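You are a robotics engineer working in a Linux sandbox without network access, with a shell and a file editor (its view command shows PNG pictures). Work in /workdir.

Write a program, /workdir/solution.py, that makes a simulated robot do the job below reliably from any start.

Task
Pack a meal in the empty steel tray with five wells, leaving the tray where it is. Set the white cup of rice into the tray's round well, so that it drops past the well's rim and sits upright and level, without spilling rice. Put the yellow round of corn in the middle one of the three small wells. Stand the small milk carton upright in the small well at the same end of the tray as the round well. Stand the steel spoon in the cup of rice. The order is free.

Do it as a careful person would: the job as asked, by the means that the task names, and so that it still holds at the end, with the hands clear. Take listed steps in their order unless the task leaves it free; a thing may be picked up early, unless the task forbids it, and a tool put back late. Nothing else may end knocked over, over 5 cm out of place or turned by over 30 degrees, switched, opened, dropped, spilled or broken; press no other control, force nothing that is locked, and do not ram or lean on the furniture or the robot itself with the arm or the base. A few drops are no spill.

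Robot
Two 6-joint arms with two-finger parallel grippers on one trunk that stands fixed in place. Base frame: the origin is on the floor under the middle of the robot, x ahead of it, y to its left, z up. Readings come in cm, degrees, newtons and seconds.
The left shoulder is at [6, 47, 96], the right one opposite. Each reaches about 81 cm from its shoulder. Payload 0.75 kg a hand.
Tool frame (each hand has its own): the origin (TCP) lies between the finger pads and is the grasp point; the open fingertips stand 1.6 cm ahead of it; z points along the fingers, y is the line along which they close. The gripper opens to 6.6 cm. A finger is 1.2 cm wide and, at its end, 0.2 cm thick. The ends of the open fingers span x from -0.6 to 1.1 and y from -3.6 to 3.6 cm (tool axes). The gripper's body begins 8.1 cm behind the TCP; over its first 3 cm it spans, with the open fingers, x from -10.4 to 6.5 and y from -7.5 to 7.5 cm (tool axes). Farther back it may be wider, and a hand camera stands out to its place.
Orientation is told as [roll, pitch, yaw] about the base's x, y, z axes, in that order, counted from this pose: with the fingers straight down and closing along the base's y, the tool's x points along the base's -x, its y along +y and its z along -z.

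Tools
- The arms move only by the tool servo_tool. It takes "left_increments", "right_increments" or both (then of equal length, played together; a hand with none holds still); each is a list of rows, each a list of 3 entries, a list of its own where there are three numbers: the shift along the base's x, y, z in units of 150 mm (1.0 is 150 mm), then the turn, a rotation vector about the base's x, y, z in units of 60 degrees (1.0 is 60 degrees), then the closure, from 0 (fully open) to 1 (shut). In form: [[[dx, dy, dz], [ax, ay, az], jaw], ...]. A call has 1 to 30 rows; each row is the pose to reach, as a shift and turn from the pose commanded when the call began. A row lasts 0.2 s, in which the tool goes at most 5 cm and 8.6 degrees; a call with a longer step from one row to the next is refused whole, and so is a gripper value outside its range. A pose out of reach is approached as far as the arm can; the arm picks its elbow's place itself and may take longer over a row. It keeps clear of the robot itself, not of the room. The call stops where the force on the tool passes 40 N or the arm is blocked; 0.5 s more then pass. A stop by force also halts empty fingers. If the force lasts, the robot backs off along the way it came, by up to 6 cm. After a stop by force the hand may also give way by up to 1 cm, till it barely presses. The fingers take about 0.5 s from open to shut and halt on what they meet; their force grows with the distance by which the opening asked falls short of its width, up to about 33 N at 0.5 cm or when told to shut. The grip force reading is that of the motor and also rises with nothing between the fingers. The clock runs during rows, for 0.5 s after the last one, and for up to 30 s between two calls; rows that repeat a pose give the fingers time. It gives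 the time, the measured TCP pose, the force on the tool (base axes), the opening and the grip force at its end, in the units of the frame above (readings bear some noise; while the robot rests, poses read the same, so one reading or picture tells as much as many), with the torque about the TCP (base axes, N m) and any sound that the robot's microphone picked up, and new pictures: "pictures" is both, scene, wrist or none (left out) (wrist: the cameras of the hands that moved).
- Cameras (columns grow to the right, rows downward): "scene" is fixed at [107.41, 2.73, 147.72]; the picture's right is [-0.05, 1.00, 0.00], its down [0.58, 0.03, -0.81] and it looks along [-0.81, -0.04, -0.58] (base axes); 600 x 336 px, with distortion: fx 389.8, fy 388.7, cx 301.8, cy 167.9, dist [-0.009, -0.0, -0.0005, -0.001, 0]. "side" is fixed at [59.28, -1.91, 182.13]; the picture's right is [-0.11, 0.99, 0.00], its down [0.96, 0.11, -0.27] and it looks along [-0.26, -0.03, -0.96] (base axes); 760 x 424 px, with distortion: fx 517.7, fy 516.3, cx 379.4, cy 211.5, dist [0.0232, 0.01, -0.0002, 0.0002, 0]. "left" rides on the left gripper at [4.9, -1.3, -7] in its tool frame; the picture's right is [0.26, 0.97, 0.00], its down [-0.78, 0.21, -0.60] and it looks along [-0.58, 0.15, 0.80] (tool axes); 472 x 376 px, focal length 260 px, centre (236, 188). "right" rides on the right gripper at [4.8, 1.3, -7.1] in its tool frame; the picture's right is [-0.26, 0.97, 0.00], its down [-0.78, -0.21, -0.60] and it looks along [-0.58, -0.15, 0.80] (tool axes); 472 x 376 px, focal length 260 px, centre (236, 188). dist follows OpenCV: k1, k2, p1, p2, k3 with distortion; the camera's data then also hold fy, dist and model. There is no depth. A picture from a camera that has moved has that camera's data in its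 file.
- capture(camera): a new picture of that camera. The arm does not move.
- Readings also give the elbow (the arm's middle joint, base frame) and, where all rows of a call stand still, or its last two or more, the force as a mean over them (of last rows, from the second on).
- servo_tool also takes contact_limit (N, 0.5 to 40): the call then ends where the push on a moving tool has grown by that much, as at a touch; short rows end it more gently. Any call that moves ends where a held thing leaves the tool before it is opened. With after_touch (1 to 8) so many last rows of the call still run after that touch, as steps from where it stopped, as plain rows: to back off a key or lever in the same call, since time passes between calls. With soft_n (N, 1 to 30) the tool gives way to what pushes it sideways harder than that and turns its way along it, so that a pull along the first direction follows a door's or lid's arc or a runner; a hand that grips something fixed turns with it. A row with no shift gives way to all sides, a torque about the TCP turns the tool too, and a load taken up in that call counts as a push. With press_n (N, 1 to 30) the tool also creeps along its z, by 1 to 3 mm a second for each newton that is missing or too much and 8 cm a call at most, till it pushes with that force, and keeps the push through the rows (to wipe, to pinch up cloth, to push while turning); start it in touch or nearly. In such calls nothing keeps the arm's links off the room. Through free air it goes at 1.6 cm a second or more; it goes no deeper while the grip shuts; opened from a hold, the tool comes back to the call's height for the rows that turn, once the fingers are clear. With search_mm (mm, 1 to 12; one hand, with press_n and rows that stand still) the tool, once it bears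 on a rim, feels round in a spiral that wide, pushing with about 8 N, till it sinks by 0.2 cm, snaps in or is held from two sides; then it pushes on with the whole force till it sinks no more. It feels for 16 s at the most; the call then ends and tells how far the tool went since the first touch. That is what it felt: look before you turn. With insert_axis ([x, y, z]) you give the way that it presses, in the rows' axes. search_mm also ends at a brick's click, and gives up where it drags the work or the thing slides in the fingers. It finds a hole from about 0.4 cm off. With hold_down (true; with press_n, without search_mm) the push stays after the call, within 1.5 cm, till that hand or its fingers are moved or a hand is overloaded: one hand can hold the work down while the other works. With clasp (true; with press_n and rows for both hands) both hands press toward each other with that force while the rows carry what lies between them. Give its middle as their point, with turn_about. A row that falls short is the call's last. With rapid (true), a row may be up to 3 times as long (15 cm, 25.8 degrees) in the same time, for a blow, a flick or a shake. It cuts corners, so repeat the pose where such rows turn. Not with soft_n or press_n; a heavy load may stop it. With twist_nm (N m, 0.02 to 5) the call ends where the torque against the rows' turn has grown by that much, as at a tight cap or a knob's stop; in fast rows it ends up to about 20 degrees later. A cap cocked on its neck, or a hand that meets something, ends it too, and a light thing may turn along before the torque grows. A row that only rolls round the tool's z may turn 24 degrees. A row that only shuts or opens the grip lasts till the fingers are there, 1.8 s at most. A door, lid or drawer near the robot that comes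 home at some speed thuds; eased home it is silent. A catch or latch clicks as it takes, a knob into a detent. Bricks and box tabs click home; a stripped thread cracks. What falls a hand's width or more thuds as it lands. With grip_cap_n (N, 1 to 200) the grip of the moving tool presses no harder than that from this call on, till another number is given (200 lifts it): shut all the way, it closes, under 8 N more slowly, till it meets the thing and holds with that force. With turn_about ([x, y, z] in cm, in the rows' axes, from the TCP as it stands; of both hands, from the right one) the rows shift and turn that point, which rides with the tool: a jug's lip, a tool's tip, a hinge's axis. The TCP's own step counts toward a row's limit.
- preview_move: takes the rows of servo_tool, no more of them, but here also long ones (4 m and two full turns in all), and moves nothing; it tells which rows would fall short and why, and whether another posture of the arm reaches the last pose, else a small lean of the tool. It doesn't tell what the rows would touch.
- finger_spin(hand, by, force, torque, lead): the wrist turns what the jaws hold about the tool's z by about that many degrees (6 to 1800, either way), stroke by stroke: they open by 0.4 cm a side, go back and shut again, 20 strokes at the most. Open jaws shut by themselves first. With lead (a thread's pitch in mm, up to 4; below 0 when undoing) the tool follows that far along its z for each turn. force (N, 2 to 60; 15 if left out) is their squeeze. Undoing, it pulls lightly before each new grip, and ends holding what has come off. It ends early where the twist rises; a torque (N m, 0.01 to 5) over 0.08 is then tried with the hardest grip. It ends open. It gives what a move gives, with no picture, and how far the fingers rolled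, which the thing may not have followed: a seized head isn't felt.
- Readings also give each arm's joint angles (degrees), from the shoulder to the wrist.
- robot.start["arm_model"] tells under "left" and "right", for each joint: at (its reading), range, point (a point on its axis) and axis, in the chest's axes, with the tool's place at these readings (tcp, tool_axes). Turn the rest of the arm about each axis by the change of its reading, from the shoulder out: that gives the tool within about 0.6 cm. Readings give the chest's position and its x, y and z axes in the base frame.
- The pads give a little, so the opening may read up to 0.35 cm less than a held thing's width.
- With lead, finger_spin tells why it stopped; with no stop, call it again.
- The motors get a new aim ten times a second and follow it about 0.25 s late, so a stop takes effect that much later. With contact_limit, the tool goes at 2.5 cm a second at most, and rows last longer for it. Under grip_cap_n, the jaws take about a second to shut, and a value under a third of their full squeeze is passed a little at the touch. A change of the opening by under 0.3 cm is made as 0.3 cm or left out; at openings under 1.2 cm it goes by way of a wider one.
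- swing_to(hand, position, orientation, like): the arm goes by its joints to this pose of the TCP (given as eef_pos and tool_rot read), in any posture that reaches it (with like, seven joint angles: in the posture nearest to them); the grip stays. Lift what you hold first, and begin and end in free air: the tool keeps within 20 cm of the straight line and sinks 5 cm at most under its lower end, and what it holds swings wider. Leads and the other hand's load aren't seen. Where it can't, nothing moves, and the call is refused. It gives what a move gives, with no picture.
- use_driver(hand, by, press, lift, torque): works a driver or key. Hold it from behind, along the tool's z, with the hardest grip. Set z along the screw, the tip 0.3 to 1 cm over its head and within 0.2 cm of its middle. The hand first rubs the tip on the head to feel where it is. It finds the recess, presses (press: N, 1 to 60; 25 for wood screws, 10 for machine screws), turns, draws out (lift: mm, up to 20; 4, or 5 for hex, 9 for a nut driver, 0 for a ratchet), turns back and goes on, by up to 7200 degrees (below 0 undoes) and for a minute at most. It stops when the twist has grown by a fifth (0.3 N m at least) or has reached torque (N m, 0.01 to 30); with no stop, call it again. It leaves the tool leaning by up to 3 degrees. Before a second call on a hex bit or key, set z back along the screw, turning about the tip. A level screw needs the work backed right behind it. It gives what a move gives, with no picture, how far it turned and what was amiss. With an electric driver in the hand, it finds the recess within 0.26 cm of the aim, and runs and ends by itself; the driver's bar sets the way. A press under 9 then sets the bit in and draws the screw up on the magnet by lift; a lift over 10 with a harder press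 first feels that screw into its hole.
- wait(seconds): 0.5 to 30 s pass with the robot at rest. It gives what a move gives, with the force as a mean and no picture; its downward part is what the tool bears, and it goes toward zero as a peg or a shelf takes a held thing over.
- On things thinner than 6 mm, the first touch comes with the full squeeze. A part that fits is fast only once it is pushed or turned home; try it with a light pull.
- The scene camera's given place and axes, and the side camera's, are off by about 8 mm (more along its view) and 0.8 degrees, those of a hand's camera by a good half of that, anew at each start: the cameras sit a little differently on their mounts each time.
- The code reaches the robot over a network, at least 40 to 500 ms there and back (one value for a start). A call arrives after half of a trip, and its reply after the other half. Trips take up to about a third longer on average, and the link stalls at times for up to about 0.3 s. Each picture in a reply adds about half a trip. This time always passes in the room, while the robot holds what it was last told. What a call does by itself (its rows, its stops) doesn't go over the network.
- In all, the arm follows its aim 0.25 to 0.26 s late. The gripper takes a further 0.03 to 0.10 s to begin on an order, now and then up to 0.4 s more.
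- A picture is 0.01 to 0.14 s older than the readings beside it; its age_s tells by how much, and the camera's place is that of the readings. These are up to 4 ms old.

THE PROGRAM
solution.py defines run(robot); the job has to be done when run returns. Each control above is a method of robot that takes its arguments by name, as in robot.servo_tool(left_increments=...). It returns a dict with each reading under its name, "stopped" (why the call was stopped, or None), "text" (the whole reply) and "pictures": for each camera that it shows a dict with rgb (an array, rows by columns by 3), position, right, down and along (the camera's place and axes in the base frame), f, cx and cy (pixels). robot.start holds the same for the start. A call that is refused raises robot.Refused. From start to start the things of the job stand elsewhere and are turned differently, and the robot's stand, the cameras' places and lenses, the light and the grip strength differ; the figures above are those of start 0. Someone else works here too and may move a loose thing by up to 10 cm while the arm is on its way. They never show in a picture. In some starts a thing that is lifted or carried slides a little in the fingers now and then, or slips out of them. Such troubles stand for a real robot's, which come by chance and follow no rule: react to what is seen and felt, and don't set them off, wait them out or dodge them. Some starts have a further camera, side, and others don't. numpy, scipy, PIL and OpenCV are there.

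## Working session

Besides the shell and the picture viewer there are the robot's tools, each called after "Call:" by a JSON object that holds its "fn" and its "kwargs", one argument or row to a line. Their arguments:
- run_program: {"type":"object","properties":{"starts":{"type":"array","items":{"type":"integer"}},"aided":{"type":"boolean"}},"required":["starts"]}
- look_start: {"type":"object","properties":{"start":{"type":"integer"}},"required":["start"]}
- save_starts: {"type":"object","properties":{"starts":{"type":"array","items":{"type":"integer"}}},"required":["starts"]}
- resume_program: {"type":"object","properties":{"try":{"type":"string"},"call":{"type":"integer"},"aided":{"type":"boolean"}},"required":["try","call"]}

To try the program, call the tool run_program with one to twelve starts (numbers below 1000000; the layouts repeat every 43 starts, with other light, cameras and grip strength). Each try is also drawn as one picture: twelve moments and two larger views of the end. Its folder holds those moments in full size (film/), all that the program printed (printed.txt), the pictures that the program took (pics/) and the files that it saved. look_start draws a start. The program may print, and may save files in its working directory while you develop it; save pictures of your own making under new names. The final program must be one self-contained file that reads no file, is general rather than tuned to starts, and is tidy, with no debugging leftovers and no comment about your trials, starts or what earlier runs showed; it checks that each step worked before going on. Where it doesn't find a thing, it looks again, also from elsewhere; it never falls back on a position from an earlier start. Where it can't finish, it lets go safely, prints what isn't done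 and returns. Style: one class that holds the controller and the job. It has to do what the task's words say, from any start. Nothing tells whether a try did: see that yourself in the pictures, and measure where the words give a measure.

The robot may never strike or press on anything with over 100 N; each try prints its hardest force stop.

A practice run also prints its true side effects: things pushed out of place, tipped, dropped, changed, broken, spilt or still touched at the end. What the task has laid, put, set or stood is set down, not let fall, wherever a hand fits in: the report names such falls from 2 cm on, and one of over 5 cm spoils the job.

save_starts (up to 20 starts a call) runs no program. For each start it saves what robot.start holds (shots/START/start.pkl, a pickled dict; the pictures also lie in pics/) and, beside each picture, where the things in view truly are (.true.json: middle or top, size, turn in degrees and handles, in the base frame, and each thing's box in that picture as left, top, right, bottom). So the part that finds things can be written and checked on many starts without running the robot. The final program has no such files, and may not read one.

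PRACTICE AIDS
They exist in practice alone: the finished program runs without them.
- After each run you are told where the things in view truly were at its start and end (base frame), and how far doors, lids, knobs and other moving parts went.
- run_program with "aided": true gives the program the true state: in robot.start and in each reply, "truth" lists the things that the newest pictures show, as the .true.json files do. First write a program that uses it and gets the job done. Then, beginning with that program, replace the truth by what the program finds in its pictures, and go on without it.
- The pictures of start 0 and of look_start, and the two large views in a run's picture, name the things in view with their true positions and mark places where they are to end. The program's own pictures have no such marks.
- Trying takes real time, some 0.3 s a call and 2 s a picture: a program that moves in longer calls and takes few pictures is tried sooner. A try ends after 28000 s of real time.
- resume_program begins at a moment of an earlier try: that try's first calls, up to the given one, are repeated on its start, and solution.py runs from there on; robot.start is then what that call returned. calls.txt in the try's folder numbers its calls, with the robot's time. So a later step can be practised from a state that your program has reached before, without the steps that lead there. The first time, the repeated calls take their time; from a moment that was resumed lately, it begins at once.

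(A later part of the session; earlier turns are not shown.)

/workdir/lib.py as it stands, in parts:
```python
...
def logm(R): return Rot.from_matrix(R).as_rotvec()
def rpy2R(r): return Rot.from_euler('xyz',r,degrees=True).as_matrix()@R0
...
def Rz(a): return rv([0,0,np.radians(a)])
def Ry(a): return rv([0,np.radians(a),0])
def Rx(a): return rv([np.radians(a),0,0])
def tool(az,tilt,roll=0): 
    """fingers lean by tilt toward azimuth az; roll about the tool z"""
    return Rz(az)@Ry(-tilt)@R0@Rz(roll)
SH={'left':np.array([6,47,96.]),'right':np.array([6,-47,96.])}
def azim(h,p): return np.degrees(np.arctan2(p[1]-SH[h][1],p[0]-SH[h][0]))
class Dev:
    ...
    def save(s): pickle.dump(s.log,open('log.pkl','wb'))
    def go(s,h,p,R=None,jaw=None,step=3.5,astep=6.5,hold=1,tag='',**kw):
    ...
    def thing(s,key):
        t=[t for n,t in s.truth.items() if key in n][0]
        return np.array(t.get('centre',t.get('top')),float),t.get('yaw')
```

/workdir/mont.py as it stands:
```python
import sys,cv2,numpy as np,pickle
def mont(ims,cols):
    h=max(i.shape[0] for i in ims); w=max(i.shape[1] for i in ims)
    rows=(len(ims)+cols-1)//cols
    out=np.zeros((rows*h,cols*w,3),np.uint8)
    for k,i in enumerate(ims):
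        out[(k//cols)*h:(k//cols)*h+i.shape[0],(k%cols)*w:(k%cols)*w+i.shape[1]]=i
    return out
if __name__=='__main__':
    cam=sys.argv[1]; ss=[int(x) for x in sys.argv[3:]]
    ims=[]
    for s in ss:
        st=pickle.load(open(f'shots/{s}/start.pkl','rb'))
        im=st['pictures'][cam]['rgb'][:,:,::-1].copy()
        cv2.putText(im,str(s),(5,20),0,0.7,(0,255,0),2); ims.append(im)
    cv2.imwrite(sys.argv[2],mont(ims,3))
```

View /workdir/v/a.png

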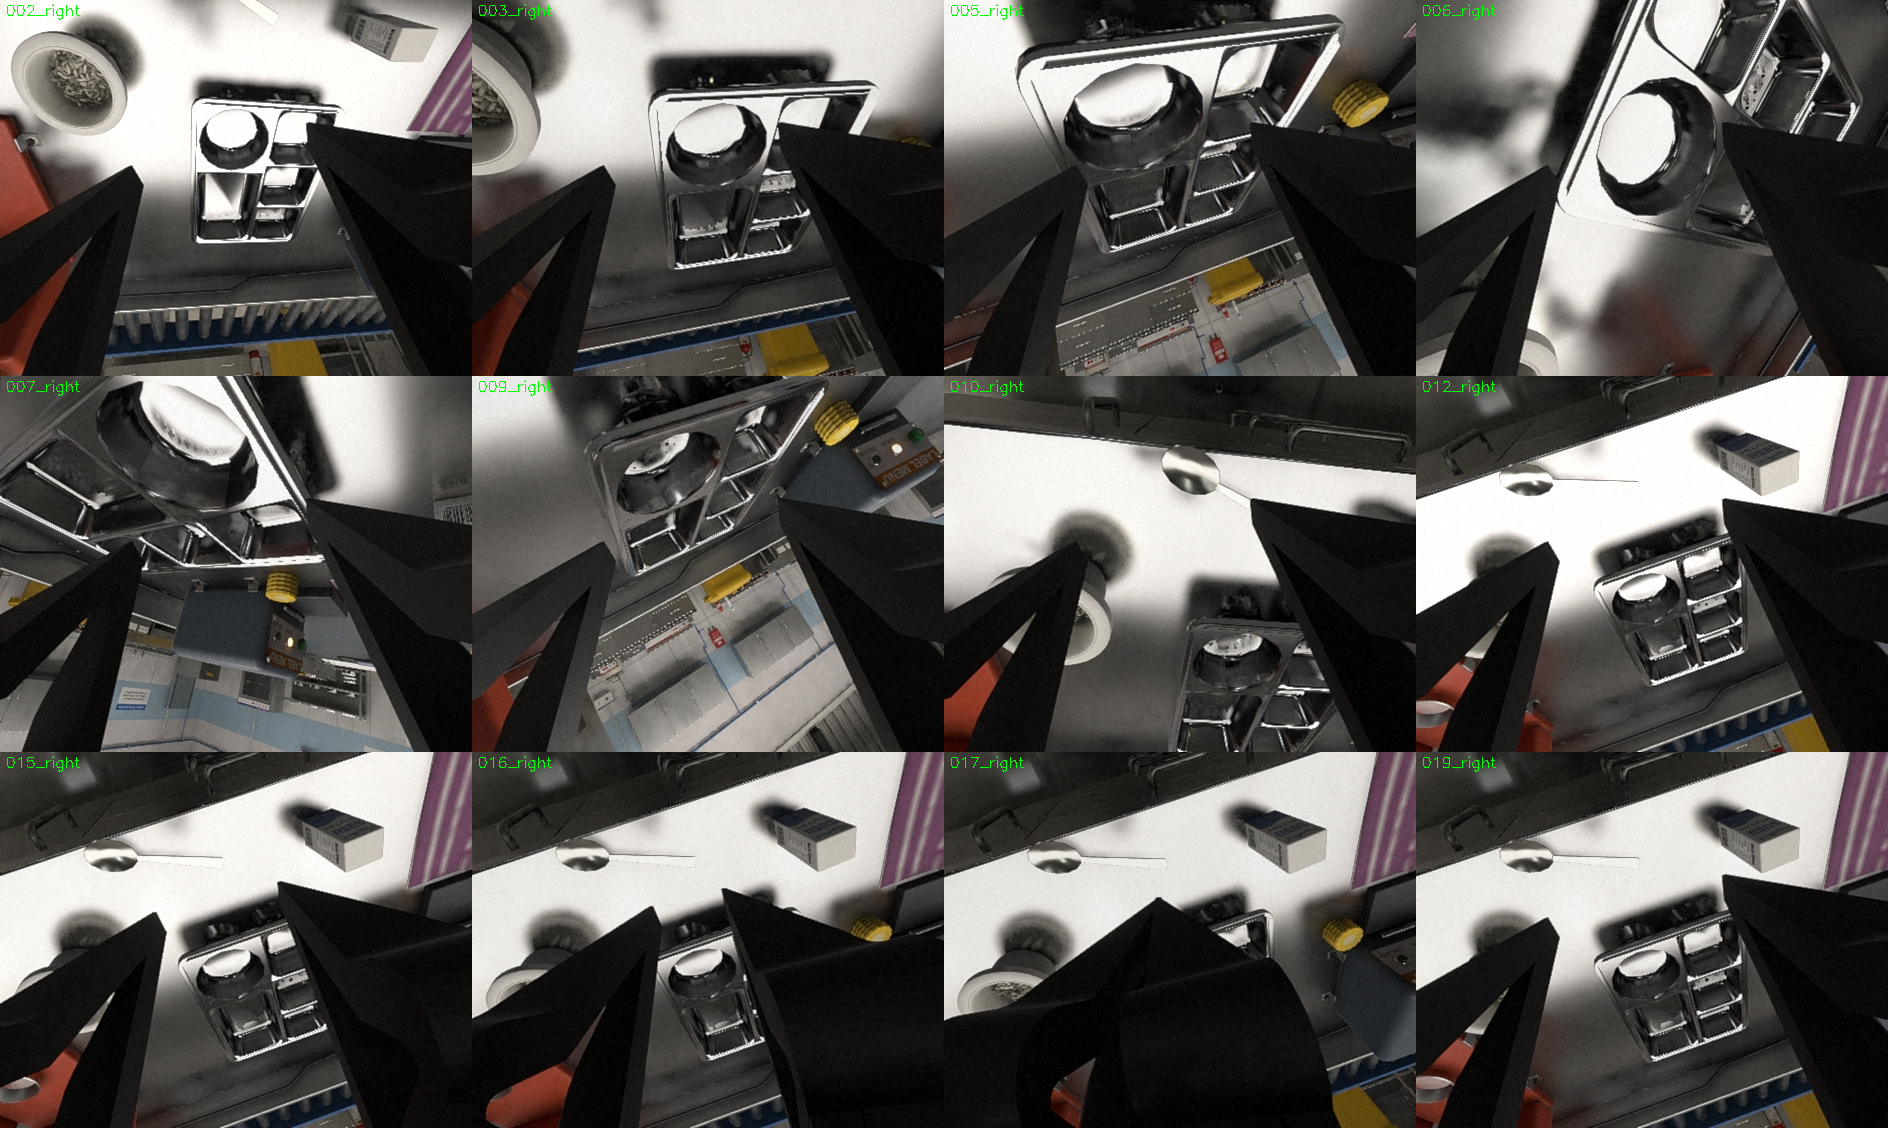

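```bash
cd /workdir; cat >> lib.py <<'E'

SG={'left':-1,'right':1}
L1,L2,L3,EL=30.55,30.0,20.0,78.69
CT=np.array([[0,0,1.],[0,1,0],[-1,0,0]])
def fk(h,q):
    s=SG[h]; q0,q1,_,q3,q4,q5,q6=q
    A=Rz(s*q0); e=SH[h]+A@Ry(q1-EL)@[L1,0,0]; B=A@Ry(q1+q3-90); w=e+B@[L2,0,0]
    R=B@Rx(s*q4)@Ry(q5)@Rx(s*q6)@CT
    return w+L3*R[:,2],R,e,w
def ik(h,p,R):
    s=SG[h]; w=np.asarray(p)-L3*R[:,2]-SH[h]; D=np.linalg.norm(w)
    if D>L1+L2-0.01: return None
    az=np.degrees(np.arctan2(w[1],w[0])); el=np.degrees(np.arcsin(w[2]/D))
    a=np.degrees(np.arccos((L1**2+D**2-L2**2)/(2*L1*D))); bend=180-np.degrees(np.arccos((L1**2+L2**2-D**2)/(2*L1*L2)))
    q1=EL-el-a; q3=bend+90-EL
    M=(Rz(az)@Ry(q1+q3-90)).T@R@CT.T
    q4,q5,q6=Rot.from_matrix(M).as_euler('XYX',degrees=True)
    return np.array([s*az,q1,0,q3,s*q4,q5,s*q6])
E
cat > cam.py <<'E'
import numpy as np,cv2,pickle,json,glob
from lib import *
class Cam:
    def __init__(s,p):
        s.rgb=p['rgb']; s.c=np.array(p['position'],float); R=np.array([p['right'],p['down'],p['along']],float)
        u,_,v=np.linalg.svd(R); s.R=u@v
        s.f=np.array([p['f'],p.get('fy',p['f'])]); s.pp=np.array([p['cx'],p['cy']]); s.d=np.array(p.get('dist',[0]*5),float)
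    def proj(s,P):
        X=(np.asarray(P,float)-s.c)@s.R.T; z=np.maximum(X[...,2],1e-3); x=X[...,0]/z; y=X[...,1]/z
        r2=np.minimum(x*x+y*y,4); k1,k2,p1,p2,k3=s.d; g=1+r2*(k1+r2*(k2+r2*k3))
        return np.stack([x*g+2*p1*x*y+p2*(r2+2*x*x),y*g+p1*(r2+2*y*y)+2*p2*x*y],-1)*s.f+s.pp
    def rect(s,c,yaw,z,w,h,res):
        u,v=np.meshgrid(np.arange(-w,w,res),np.arange(h,-h,-res)); a=np.radians(yaw)
        P=np.stack([c[0]+u*np.cos(a)-v*np.sin(a),c[1]+u*np.sin(a)+v*np.cos(a),0*u+z],-1)
        q=s.proj(P).astype(np.float32)
        return cv2.remap(s.rgb,q[...,0],q[...,1],cv2.INTER_CUBIC)
def shot(s):
    st=pickle.load(open(f'shots/{s}/start.pkl','rb')); d={}
    for f in glob.glob(f'shots/{s}/pics/*.true.json'):
        for t in json.load(open(f))['things']: d[t['name']]=t
    return st,d
E
cat > t1.py <<'E'
from cam import *
from mont import mont
log=pickle.load(open('runs/003_start0/log.pkl','rb'))
for r in log[:12]:
    p,R,_,_=fk('right',r['right_joint angles']); print(np.round(p-r['right_eef_pos'],2),np.round(np.degrees(logm(R@rpy2R(r['right_tool_rot']).T)),1),np.round(ik('right',r['right_eef_pos'],rpy2R(r['right_tool_rot']))-r['right_joint angles'],1))
ims=[]
for s in (2,3,4,8,9,6):
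    st,d=shot(s); t=d['steel meal tray']; im=Cam(st['pictures']['side']).rect(t['centre'],t['yaw'],89.5,14,17,0.05)[:,:,::-1].copy(); ims.append(im)
cv2.imwrite('v/a.png',mont(ims,3))
print([ (r['tag'],list(r.get('pictures',{}))) for r in log][:6]); print(log[2]['truth'])
E
python3 t1.py
```

```text
[ 0.01  0.01 -0.12] [-0.   0.1 -0. ] [ 0.   0.   0.  -0.2 -0.   0.2  0. ]
[ 0.02  0.03 -0.08] [ 0.1  0.  -0. ] [ 0.   0.   0.  -0.2 -0.   0.2  0. ]Traceback (most recent call last):
  File "/workdir/t1.py", line 5, in <module>
    p,R,_,_=fk('right',r['right_joint angles']); print(np.round(p-r['right_eef_pos'],2),np.round(np.degrees(logm(R@rpy2R(r['right_tool_rot']).T)),1),np.round(ik('right',r['right_eef_pos'],rpy2R(r['right_tool_rot']))-r['right_joint angles'],1))
                                                                                                                                                              ~~~~~~~~~~~~~~~~~~~~~~~~~~~~~~~~~~~~~~~~~~~~~~~~~~~~~~~~~^~~~~~~~~~~~~~~~~~~~~~~~
TypeError: unsupported operand type(s) for -: 'NoneType' and 'list'
```

View /workdir/v/a.png

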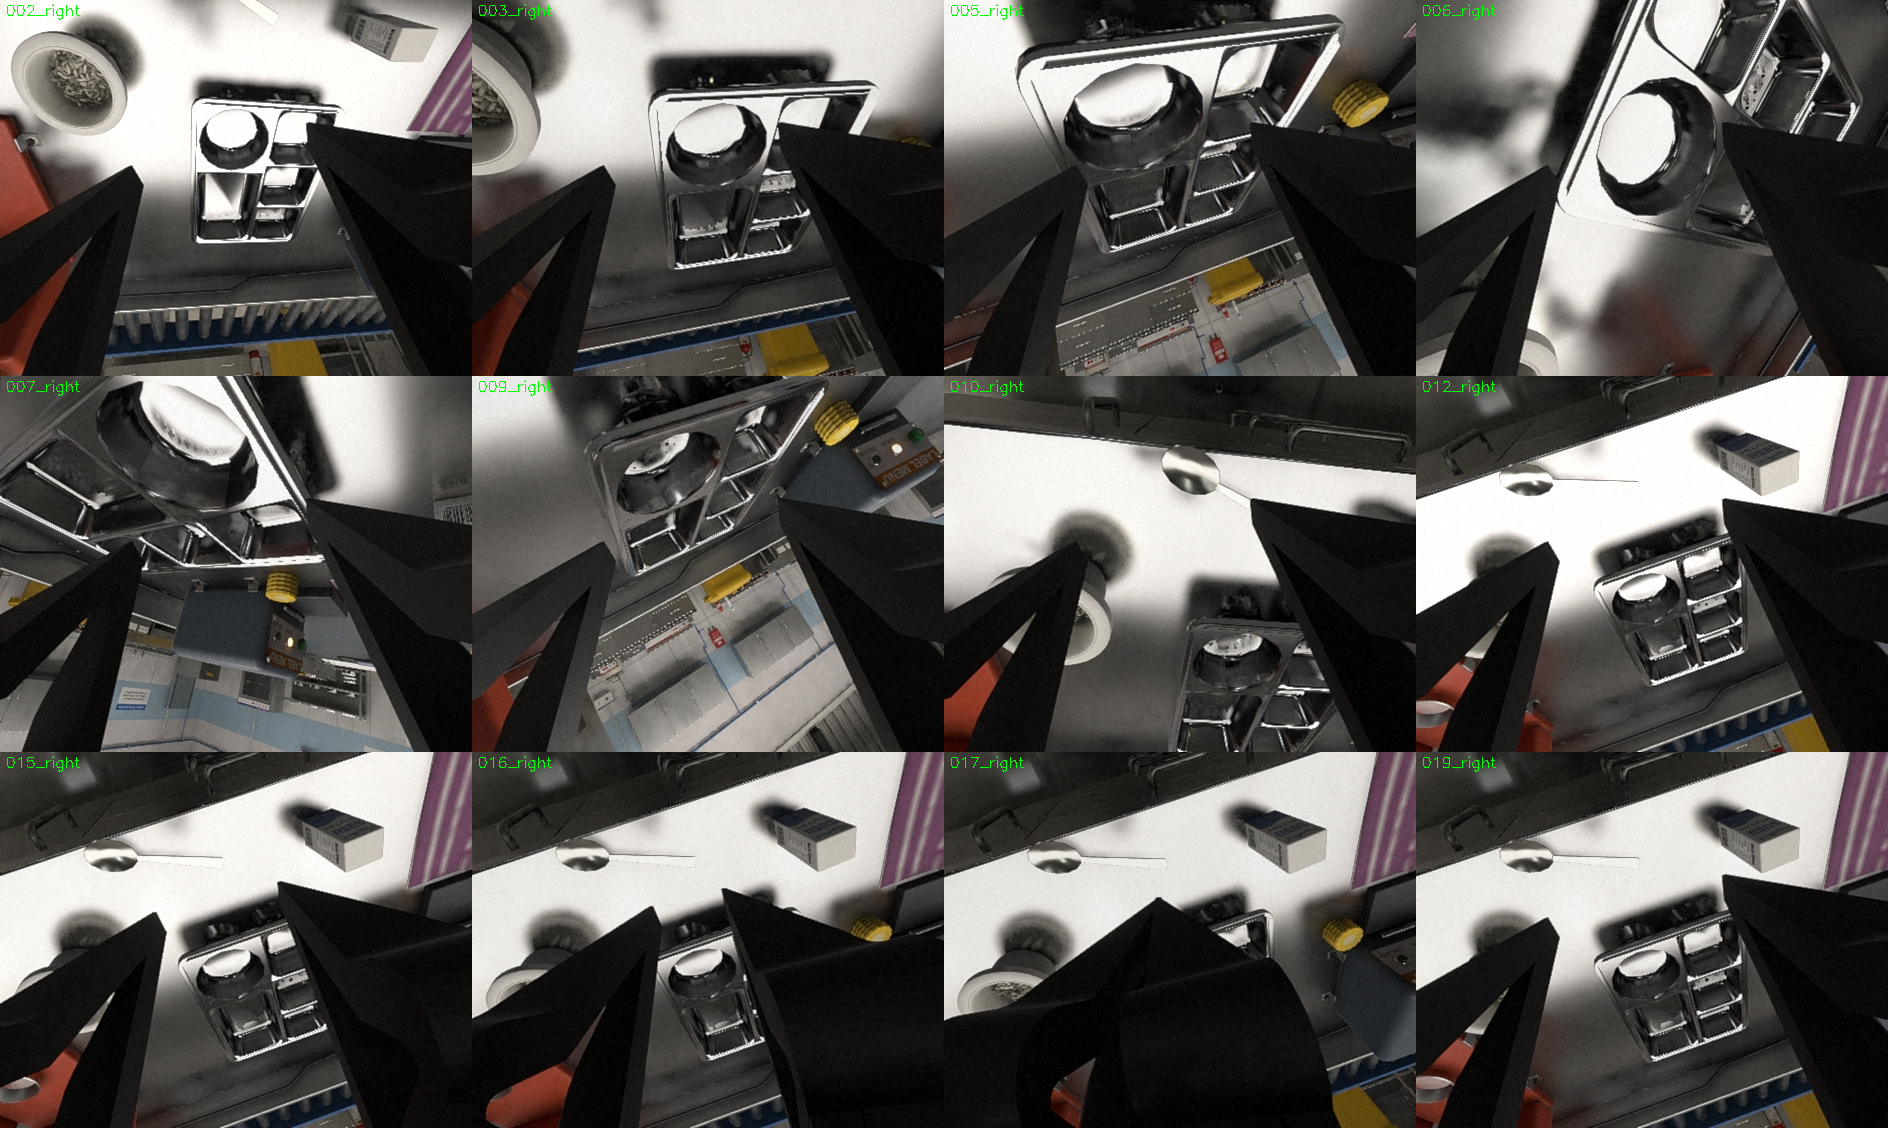

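```bash
cd /workdir; sed -i 's/L1,L2,L3,EL=30.55,30.0,20.0,78.69/L1,L2,L3,EL=30.59,30.0,20.0,78.69/' lib.py; sed -i 's/for r in log\[:12\]/for r in log[3:12]/' t1.py; python3 t1.py
```

```text
[-0.01  0.03 -0.04] [-0.1 -0.   0. ] [-0.1 -0.1  0.   0.   0.1 -0.  -0. ]
[ 0.07  0.02 -0.08] [-0.1  0.   0.1] [ 0.1 -0.2  0.   0.2 -0.1 -0.   0.2]
[ 0.08  0.03 -0.03] [0.1 0.  0. ] [ 0.1 -0.1  0.   0.2 -0.1  0.   0.1]
[0.   0.08 0.  ] [ 0.  -0.   0.1] [-0.  -0.1  0.   0.1  0.   0.   0. ]
[ 0.06  0.02 -0.04] [ 0.  0. -0.] [ 0.1 -0.1  0.   0.1 -0.   0.  -0. ]
[ 0.05  0.01 -0.06] [-0.1  0.   0. ] [ 0.  -0.2  0.   0.1  0.  -0.1  0. ]
[ 0.03  0.01 -0.09] [-0.  0.  0.] [ 0.  -0.1  0.  -0.1 -0.   0.1  0.1]Traceback (most recent call last):
  File "/workdir/t1.py", line 5, in <module>
    p,R,_,_=fk('right',r['right_joint angles']); print(np.round(p-r['right_eef_pos'],2),np.round(np.degrees(logm(R@rpy2R(r['right_tool_rot']).T)),1),np.round(ik('right',r['right_eef_pos'],rpy2R(r['right_tool_rot']))-r['right_joint angles'],1))
                       ~^^^^^^^^^^^^^^^^^^^^^^
KeyError: 'right_joint angles'
```

```bash
cd /workdir; sed -i 's/for r in log\[3:12\]/for r in []/' t1.py; python3 t1.py | cut -c1-1500; python3 -c "
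import pickle
log=pickle.load(open('runs/003_start0/log.pkl','rb'))
print([k for k in log[10]]); print(log[10]['text']); print([k for k in log[9]])"
```

```text
[('start', ['scene', 'right', 'left', 'side']), ('park', []), ('look', ['right']), ('look', ['right']), ('look', ['right']), ('look', ['right'])]
[{'name': 'rice measuring cup', 'centre': [43.6, -23.5, 88.5], 'size': [9.0, 9.0, 7.0], 'yaw': -164.0, 'tilt': 0, 'foot_top_z': [85.0, 92.0]}, {'name': 'left meal tray round well', 'top': [50.5, -4.6, 85.3], 'size': [9.2, 9.2], 'yaw': -90.0}, {'name': 'corn round', 'centre': [56.6, 24.4, 86.8], 'size': [4.9, 4.7, 3.6], 'yaw': 75.0, 'tilt': 0, 'foot_top_z': [85.0, 88.6]}, {'name': 'left meal tray middle small well', 'top': [59.1, 5.4, 85.3], 'size': [7.6, 7.6], 'yaw': -90.0}, {'name': 'small plain milk carton', 'centre': [35.4, 11.8, 89.7], 'size': [4.0, 3.2, 9.5], 'yaw': 94.0, 'tilt': 0, 'foot_top_z': [85.0, 94.5]}, {'name': 'left meal tray corner well', 'top': [49.8, 5.4, 85.3], 'size': [7.6, 7.8], 'yaw': -90.0}, {'name': 'tasting spoon', 'centre': [32.8, -7.6, 85.2], 'size': [15.2, 3.6, 0.8], 'yaw': -113.0, 'tilt': 3, 'foot_top_z': [84.5, 86.0]}, {'name': 'counter cloth', 'centre': [39.4, 31.8, 85.1], 'corners': [[29.3, 38.0, 85.1], [29.5, 26.1, 85.1], [49.5, 25.9, 85.1], [49.4, 37.8, 85.1]], 'top_z': 85.8, 'own_corners': [[49.5, 25.9, 85.1], [49.4, 26.1, 85.3], [29.4, 26.4, 85.2], [29.5, 26.1, 85.1]], 'lies_open': 0.52}, {'name': 'steel meal tray', 'centre': [59.1, 0.0, 87.3], 'size': [21.6, 29.6, 4.6], 'yaw': -90.0, 'tilt': 0, 'foot_top_z': [85.0, 89.6]}, {'name': 'label printer start button', 'centre': [58.3, 40.0, 93.2], 'handles': [[57.7, 40.0, 93.2]], 'moves': 'slides', 'axis': [1.0, 0.0, 0.0], 'now': -0.0, 'shut_open': [0.0, 0.5]}]
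['stopped', 'text', 'taken', 'truth', 'pictures', 'tag', 'cmd']
taken
['stopped', 'text', 't', 'left_eef_pos', 'left_tool_rot', 'left_force', 'left_ft_torque', 'left_grip_width', 'left_grasp_force', 'left_joint angles', 'left_elbow', 'right_eef_pos', 'right_tool_rot', 'right_force', 'right_ft_torque', 'right_grip_width', 'right_grasp_force', 'right_joint angles', 'right_elbow', "right joints allow a turn about the tool's z of", 'chest position', 'chest axes', 'truth', 'pictures', 'tag', 'cmd']
```

View /workdir/v/a.png

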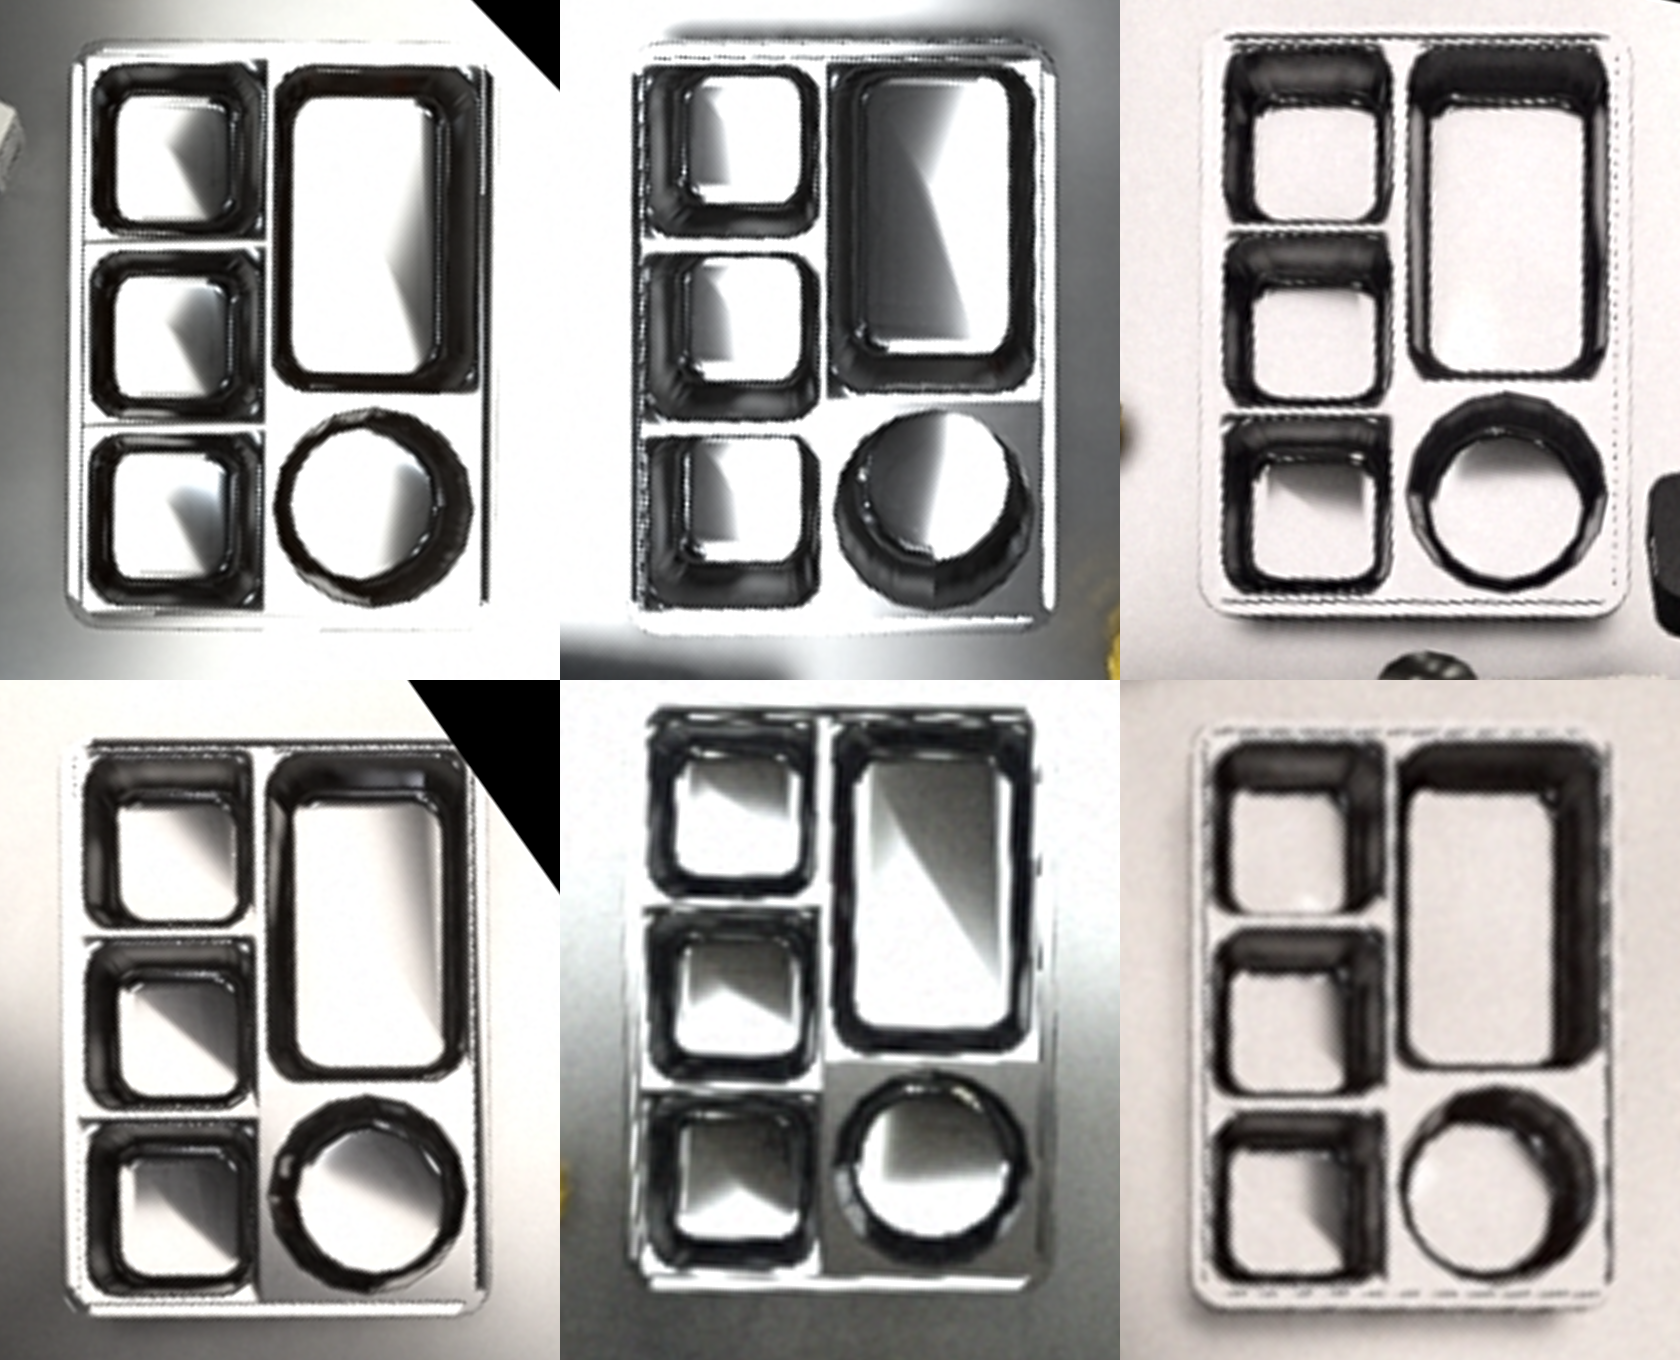

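```bash
cd /workdir; cat > fit.py <<'E'
from cam import *
from scipy.ndimage import map_coordinates
import copy
def rrect(cx,cy,w,h,r,z,step=0.5):
    """points and outward normals of a rounded rectangle"""
    P=[];N=[]
    for k,(sx,sy) in enumerate([(1,1),(-1,1),(-1,-1),(1,-1)]):
        c=np.array([cx+sx*(w/2-r),cy+sy*(h/2-r)]); n=max(1,int(r*1.57/step))
        for a in (k+(np.arange(n)+.5)/n)*np.pi/2:
            d=np.array([np.cos(a),np.sin(a)]); P.append(c+r*d);N.append(d)
        a=(k+1)*np.pi/2; d=np.array([np.cos(a),np.sin(a)]); t=np.array([-d[1],d[0]]); L=(w if k%2==0 else h)-2*r; n=int(L/step)
        for s in (np.arange(n)+.5)/max(n,1)*L: P.append(c+r*d+s*t);N.append(d)
    P=np.array(P);N=np.array(N)
    return np.c_[P,np.full(len(P),z)],np.c_[-N[:,1],N[:,0],0*N[:,0]]
def traymodel(z=4.3,outer=True):
    parts=[rrect(-5.4,0,8.5,8.5,1.7,z),rrect(-5.4,9.3,8.5,8.7,1.7,z),rrect(-5.4,-9.3,8.5,8.7,1.7,z),rrect(4.6,-8.6,10,10,5,z),rrect(4.6,5.4,10.1,16.4,1.7,z)]
    if outer: parts.append(rrect(0,0,21.6,29.6,1.8,4.5))
    return np.vstack([p[0] for p in parts]),np.vstack([p[1] for p in parts])
def grads(rgb,sig=0.8):
    g=np.sqrt(rgb.astype(np.float32).mean(2)/255+0.02); g=cv2.GaussianBlur(g,(0,0),sig)
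    return cv2.Sobel(g,cv2.CV_32F,1,0)/8,cv2.Sobel(g,cv2.CV_32F,0,1)/8
def moved(cam,x,about):
    c=copy.copy(cam); D=rv(np.radians(x[3:6])); c.c=about+D@(cam.c-about)+x[:3]; c.R=cam.R@D.T; return c
def samp(im,q): return cv2.remap(im,q[...,0].astype(np.float32),q[...,1].astype(np.float32),cv2.INTER_LINEAR)
def refine(cam,P,T,about,x0,sig,mask=None,widths=(6,4,3,2,1.5,1,1,1),tau=0.02):
    gx,gy=grads(cam.rgb); x=np.array(x0,float); sig=np.array(sig,float)
    for w in widths:
      for it in range(3):
        c=moved(cam,x,about); q=c.proj(P); t=c.proj(P+0.01*T)-q; t/=np.linalg.norm(t,axis=1,keepdims=True)+1e-9; n=np.c_[t[:,1],-t[:,0]]
        s=np.linspace(-2.5*w,2.5*w,max(15,int(10*w))); Q=q[:,None]+s[None,:,None]*n[:,None]
        a,b=samp(gx,Q),samp(gy,Q); r=np.maximum(np.abs(a*n[:,:1]+b*n[:,1:])-np.abs(a*t[:,:1]+b*t[:,1:]),0)
        e=r*r/(r+2*tau)/tau
        if mask is not None: e*=samp(mask,Q)
        W=e*np.exp(-s**2/(2*w*w)); m=W.sum(1)/np.exp(-s**2/(2*w*w)).sum(); d=(W*s).sum(1)/(W.sum(1)+1e-9); wt=m/(m+0.5)
        J=np.stack([((moved(cam,x+1e-3*np.eye(6)[k],about).proj(P)-q)*n).sum(1)/1e-3 for k in range(6)],1)
        H=J.T@(J*wt[:,None])/w**2/3+np.diag(1/sig**2); x=x+1.3*np.linalg.solve(H,J.T@(wt*d)/w**2/3-x/sig**2)
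    return x,wt.mean()
def place(P,c,yaw): return P@Rz(yaw).T+np.array([c[0],c[1],85.])
def draw(cam,P,sc=2,im=None,col=(0,255,0)):
    if im is None: im=cv2.resize(cam.rgb[:,:,::-1],None,fx=sc,fy=sc,interpolation=cv2.INTER_CUBIC)
    for u,v in (cam.proj(P)+0.5)*sc-0.5:
        if abs(u)<5000 and abs(v)<5000: cv2.circle(im,(int(round(u)),int(round(v))),1,col,-1)
    return im
def fingermask(cam):
    g=cv2.GaussianBlur(cam.rgb.max(2),(0,0),1)
    m=(g<45).astype(np.uint8); m=cv2.morphologyEx(m,cv2.MORPH_OPEN,np.ones((9,9),np.uint8)); n,l=cv2.connectedComponents(m)
    k=[x for x in (l[-5,-5],l[-5,70],l[-70,5],l[-120,-5]) if x]; return 1-cv2.dilate(np.isin(l,k).astype(np.uint8),np.ones((9,9),np.uint8)).astype(np.float32)
E
cat > t2.py <<'E'
from fit import *
from mont import mont
P0,T0=traymodel(outer=False); acc=[0,0]; accI=0
for s in range(33):
    st,d=shot(s)
    if 'steel meal tray' not in d: continue
    t=d['steel meal tray']; w=d['left meal tray round well']
    P=place(P0,t['centre'],t['yaw']); T=T0@Rz(t['yaw']).T; about=np.array(t['centre'])
    cam=Cam(st['pictures']['side']); best=None
    for dx in (-1,0,1):
      for dy in (-1,0,1):
        x,q=refine(cam,P,T,about,[dx,dy,0,0,0,0],[2,2,0.8,0.5,0.5,1],widths=(3,2,1,0.7))
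        if best is None or q>best[1]: best=(x,q)
    c=moved(cam,best[0],about); print(s,np.round(best[0],2),round(best[1],2))
    im=c.rect(t['centre'],t['yaw'],89.3,12,16,0.03).astype(np.float32).mean(2); g=np.sqrt(im/255+.02)
    acc[0]=acc[0]+np.minimum(np.hypot(cv2.Sobel(g,cv2.CV_32F,1,0),cv2.Sobel(g,cv2.CV_32F,0,1)),0.35); accI=accI+im
a=acc[0]/acc[0].max()*255; b=accI/accI.max()*255
out=cv2.cvtColor(np.hstack([a,b]).astype(np.uint8),cv2.COLOR_GRAY2BGR)
for x,y,_ in traymodel()[0]: cv2.circle(out,(int(round((x+12)/.03)),int(round((16-y)/.03))),2,(0,0,255),-1)
cv2.imwrite('v/a.png',out)
E
python3 t2.py
```

```text
0 [ 0.44  0.89 -1.1  -0.02 -0.03 -0.19] 0.69
1 [-1.07  0.88  0.47 -0.05  0.01  0.15] 0.77
2 [-0.24 -0.22 -0.03 -0.13 -0.13  0.4 ] 0.85
3 [-0.02  0.22 -0.44  0.13 -0.26 -0.17] 0.79
4 [-1.04  0.75 -0.27  0.05  0.13  0.24] 0.87
5 [-0.3  -0.61 -0.44 -0.06  0.15  0.05] 0.84
6 [-0.45 -0.12 -0.08 -0.04  0.17  0.11] 0.84
7 [-0.78 -1.04 -0.43 -0.14  0.13  0.58] 0.87
8 [ 0.15 -0.28  0.66 -0.14  0.1  -0.22] 0.84
9 [-1.25 -0.06  0.29 -0.02  0.04  0.29] 0.81
10 [ 0.1  -0.86 -0.2  -0.07 -0.11 -0.76] 0.77
11 [ 0.39 -0.38  0.11 -0.03 -0.03  0.64] 0.73
12 [-0.39 -0.19  0.74  0.    0.1   0.18] 0.49
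13 [ 1.32  0.48  0.98 -0.21 -0.14  0.34] 0.79
14 [-0.41 -0.09 -0.9  -0.05  0.01  0.46] 0.7
16 [-0.45 -0.13 -0.18  0.1   0.39 -0.2 ] 0.87
17 [ 0.2   0.29 -1.23 -0.03  0.14 -0.25] 0.76
18 [ 0.39 -0.99 -0.73 -0.07  0.02  0.54] 0.77
19 [-1.17  0.55 -1.36  0.18 -0.07  0.53] 0.76
20 [-0.56 -0.33  0.68  0.05 -0.1   0.29] 0.82
21 [ 0.44 -0.09 -0.01 -0.17 -0.15  0.66] 0.7
22 [-0.34 -0.35 -1.17  0.21  0.29  0.52] 0.82
23 [ 0.45  0.66 -0.66 -0.01  0.2   0.27] 0.82
24 [-0.76  0.22  0.31 -0.15  0.01  0.12] 0.81
25 [ 0.44 -0.86 -0.38 -0.23 -0.01  0.55] 0.75
26 [-1.08  0.76 -1.08  0.13  0.01  0.34] 0.79
27 [ 0.24 -0.46 -0.74 -0.13 -0.12  0.59] 0.63
28 [ 0.78 -0.46 -0.13 -0.05  0.01  0.65] 0.75
29 [-1.37 -0.29 -0.42  0.16  0.28 -0.36] 0.85
30 [-0.68  1.   -0.73  0.07 -0.17 -0.48] 0.77
31 [-0.54  0.02  0.09  0.05  0.22 -0.18] 0.86
32 [ 0.19  0.15  0.95  0.01  0.03 -0.51] 0.67
```

View /workdir/v/a.png

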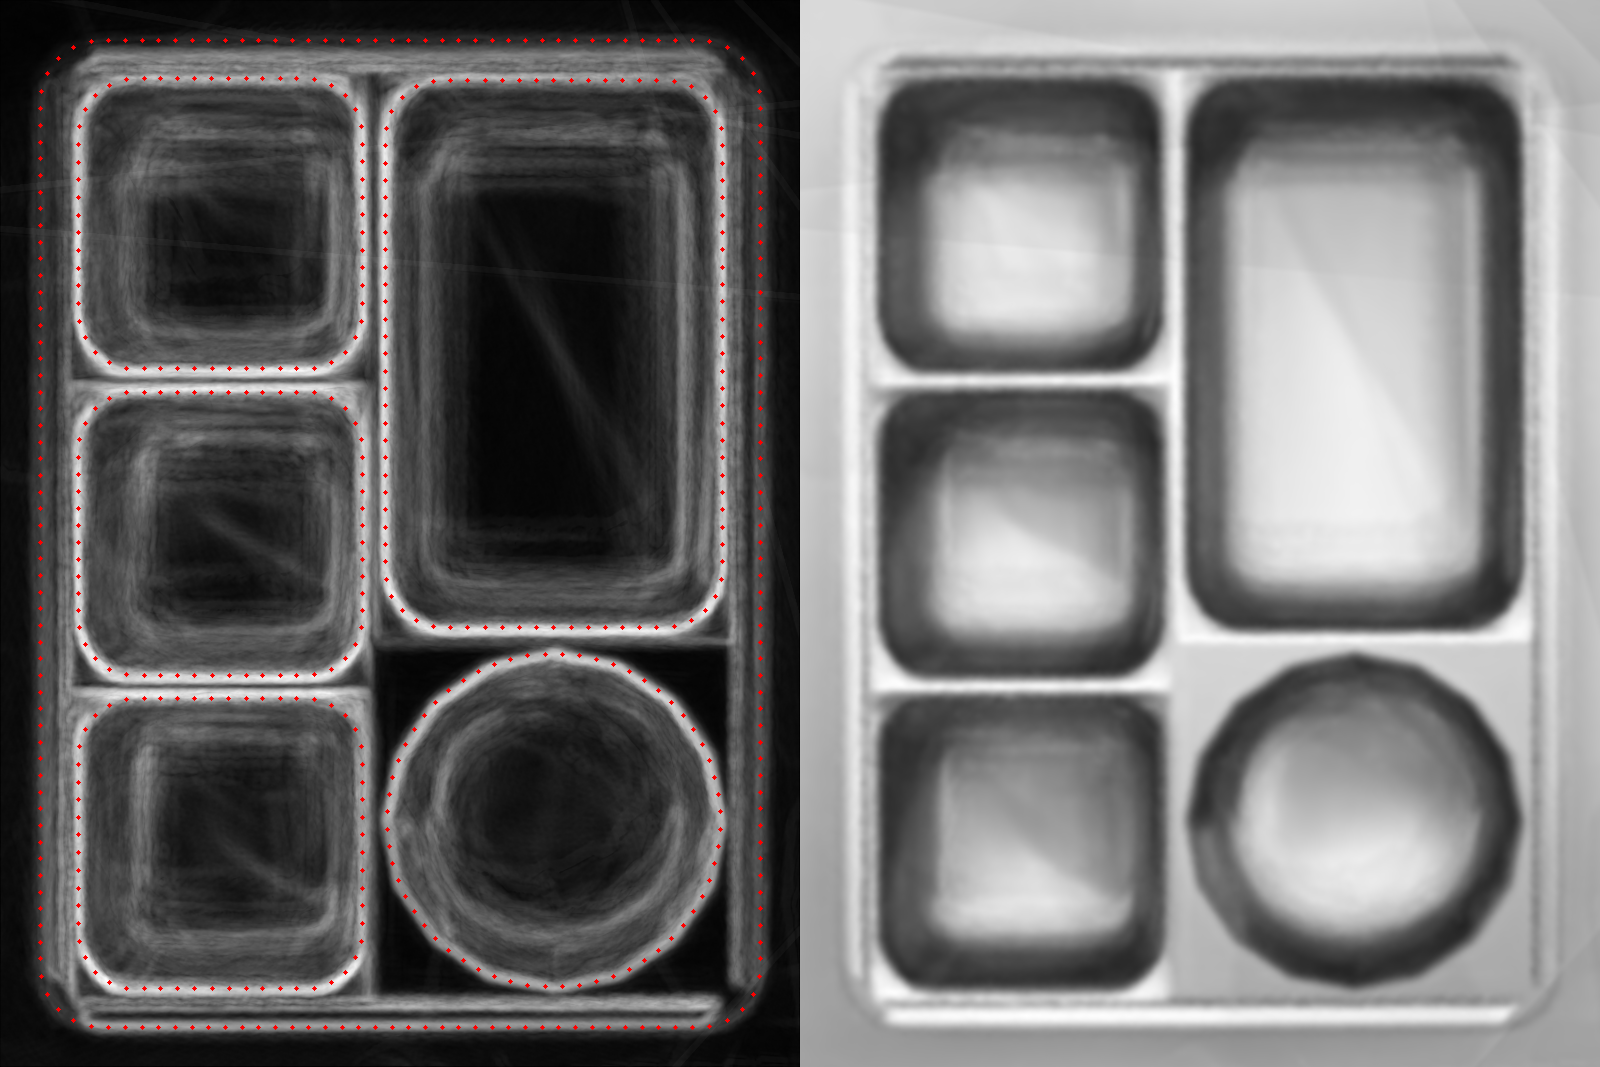

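```bash
cd /workdir; python3 - <<'E'
import re
s=open('fit.py').read()
s=s.replace("rrect(-5.4,0,8.5,8.5,1.7,z),rrect(-5.4,9.3,8.5,8.7,1.7,z),rrect(-5.4,-9.3,8.5,8.7,1.7,z),rrect(4.6,-8.6,10,10,5,z),rrect(4.6,5.4,10.1,16.4,1.7,z)","rrect(-5.4,0,8.6,8.6,1.7,z),rrect(-5.4,9.3,8.6,8.8,1.7,z),rrect(-5.4,-9.3,8.6,8.8,1.7,z),rrect(4.6,-8.6,10.1,10.1,5.05,z),rrect(4.6,5.4,10.2,16.6,1.7,z)")
open('fit.py','w').write(s)
E
cat >> lib.py <<'E'
def reach_ok(h,p,R,slack=1.0):
    q=ik(h,p,R)
    return q is not None and np.linalg.norm(np.asarray(p)-L3*R[:,2]-SH[h])<L1+L2-slack and q[5]<122 and abs(q[4])<120 and abs(q[6])<170 and q[1]<67
E
cat > solution.py <<'E'
import sys; sys.path.insert(0,'/workdir')
from lib import *
def run(robot):
    d=Dev(robot)
    tray,_=d.thing('steel meal tray')
    for h,o,park in (('right','left',[25,35,116]),('left','right',[25,-35,116])):
        d.go(o,park,tool(azim(o,park),0),tag='park')
        az=azim(h,tray); u=np.array([np.cos(np.radians(az)),np.sin(np.radians(az)),0]); v=np.array([-u[1],u[0],0])
        for (back,side,z,tilt,roll) in [(22,0,112,0,0),(18,0,104,5,0),(14,0,104,20,0),(14,0,100,20,0),(14,0,104,20,0),(14,0,104,20,35),(14,0,104,20,-35),(16,6,102,20,0),(16,-6,102,20,0),(12,0,101,35,0),(22,0,100,10,0)]:
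            p=tray-back*u+side*v; p[2]=z
            while not reach_ok(h,p,tool(azim(h,p),tilt,roll)): p-=u
            d.go(h,p,tool(azim(h,p),tilt,roll),tag='look',pictures='wrist')
        p=SH[h]+u*35; p[2]=112
        d.go(h,p,tool(azim(h,p),0),tag='back')
    d.save()
E
```

```text
(no output)
```

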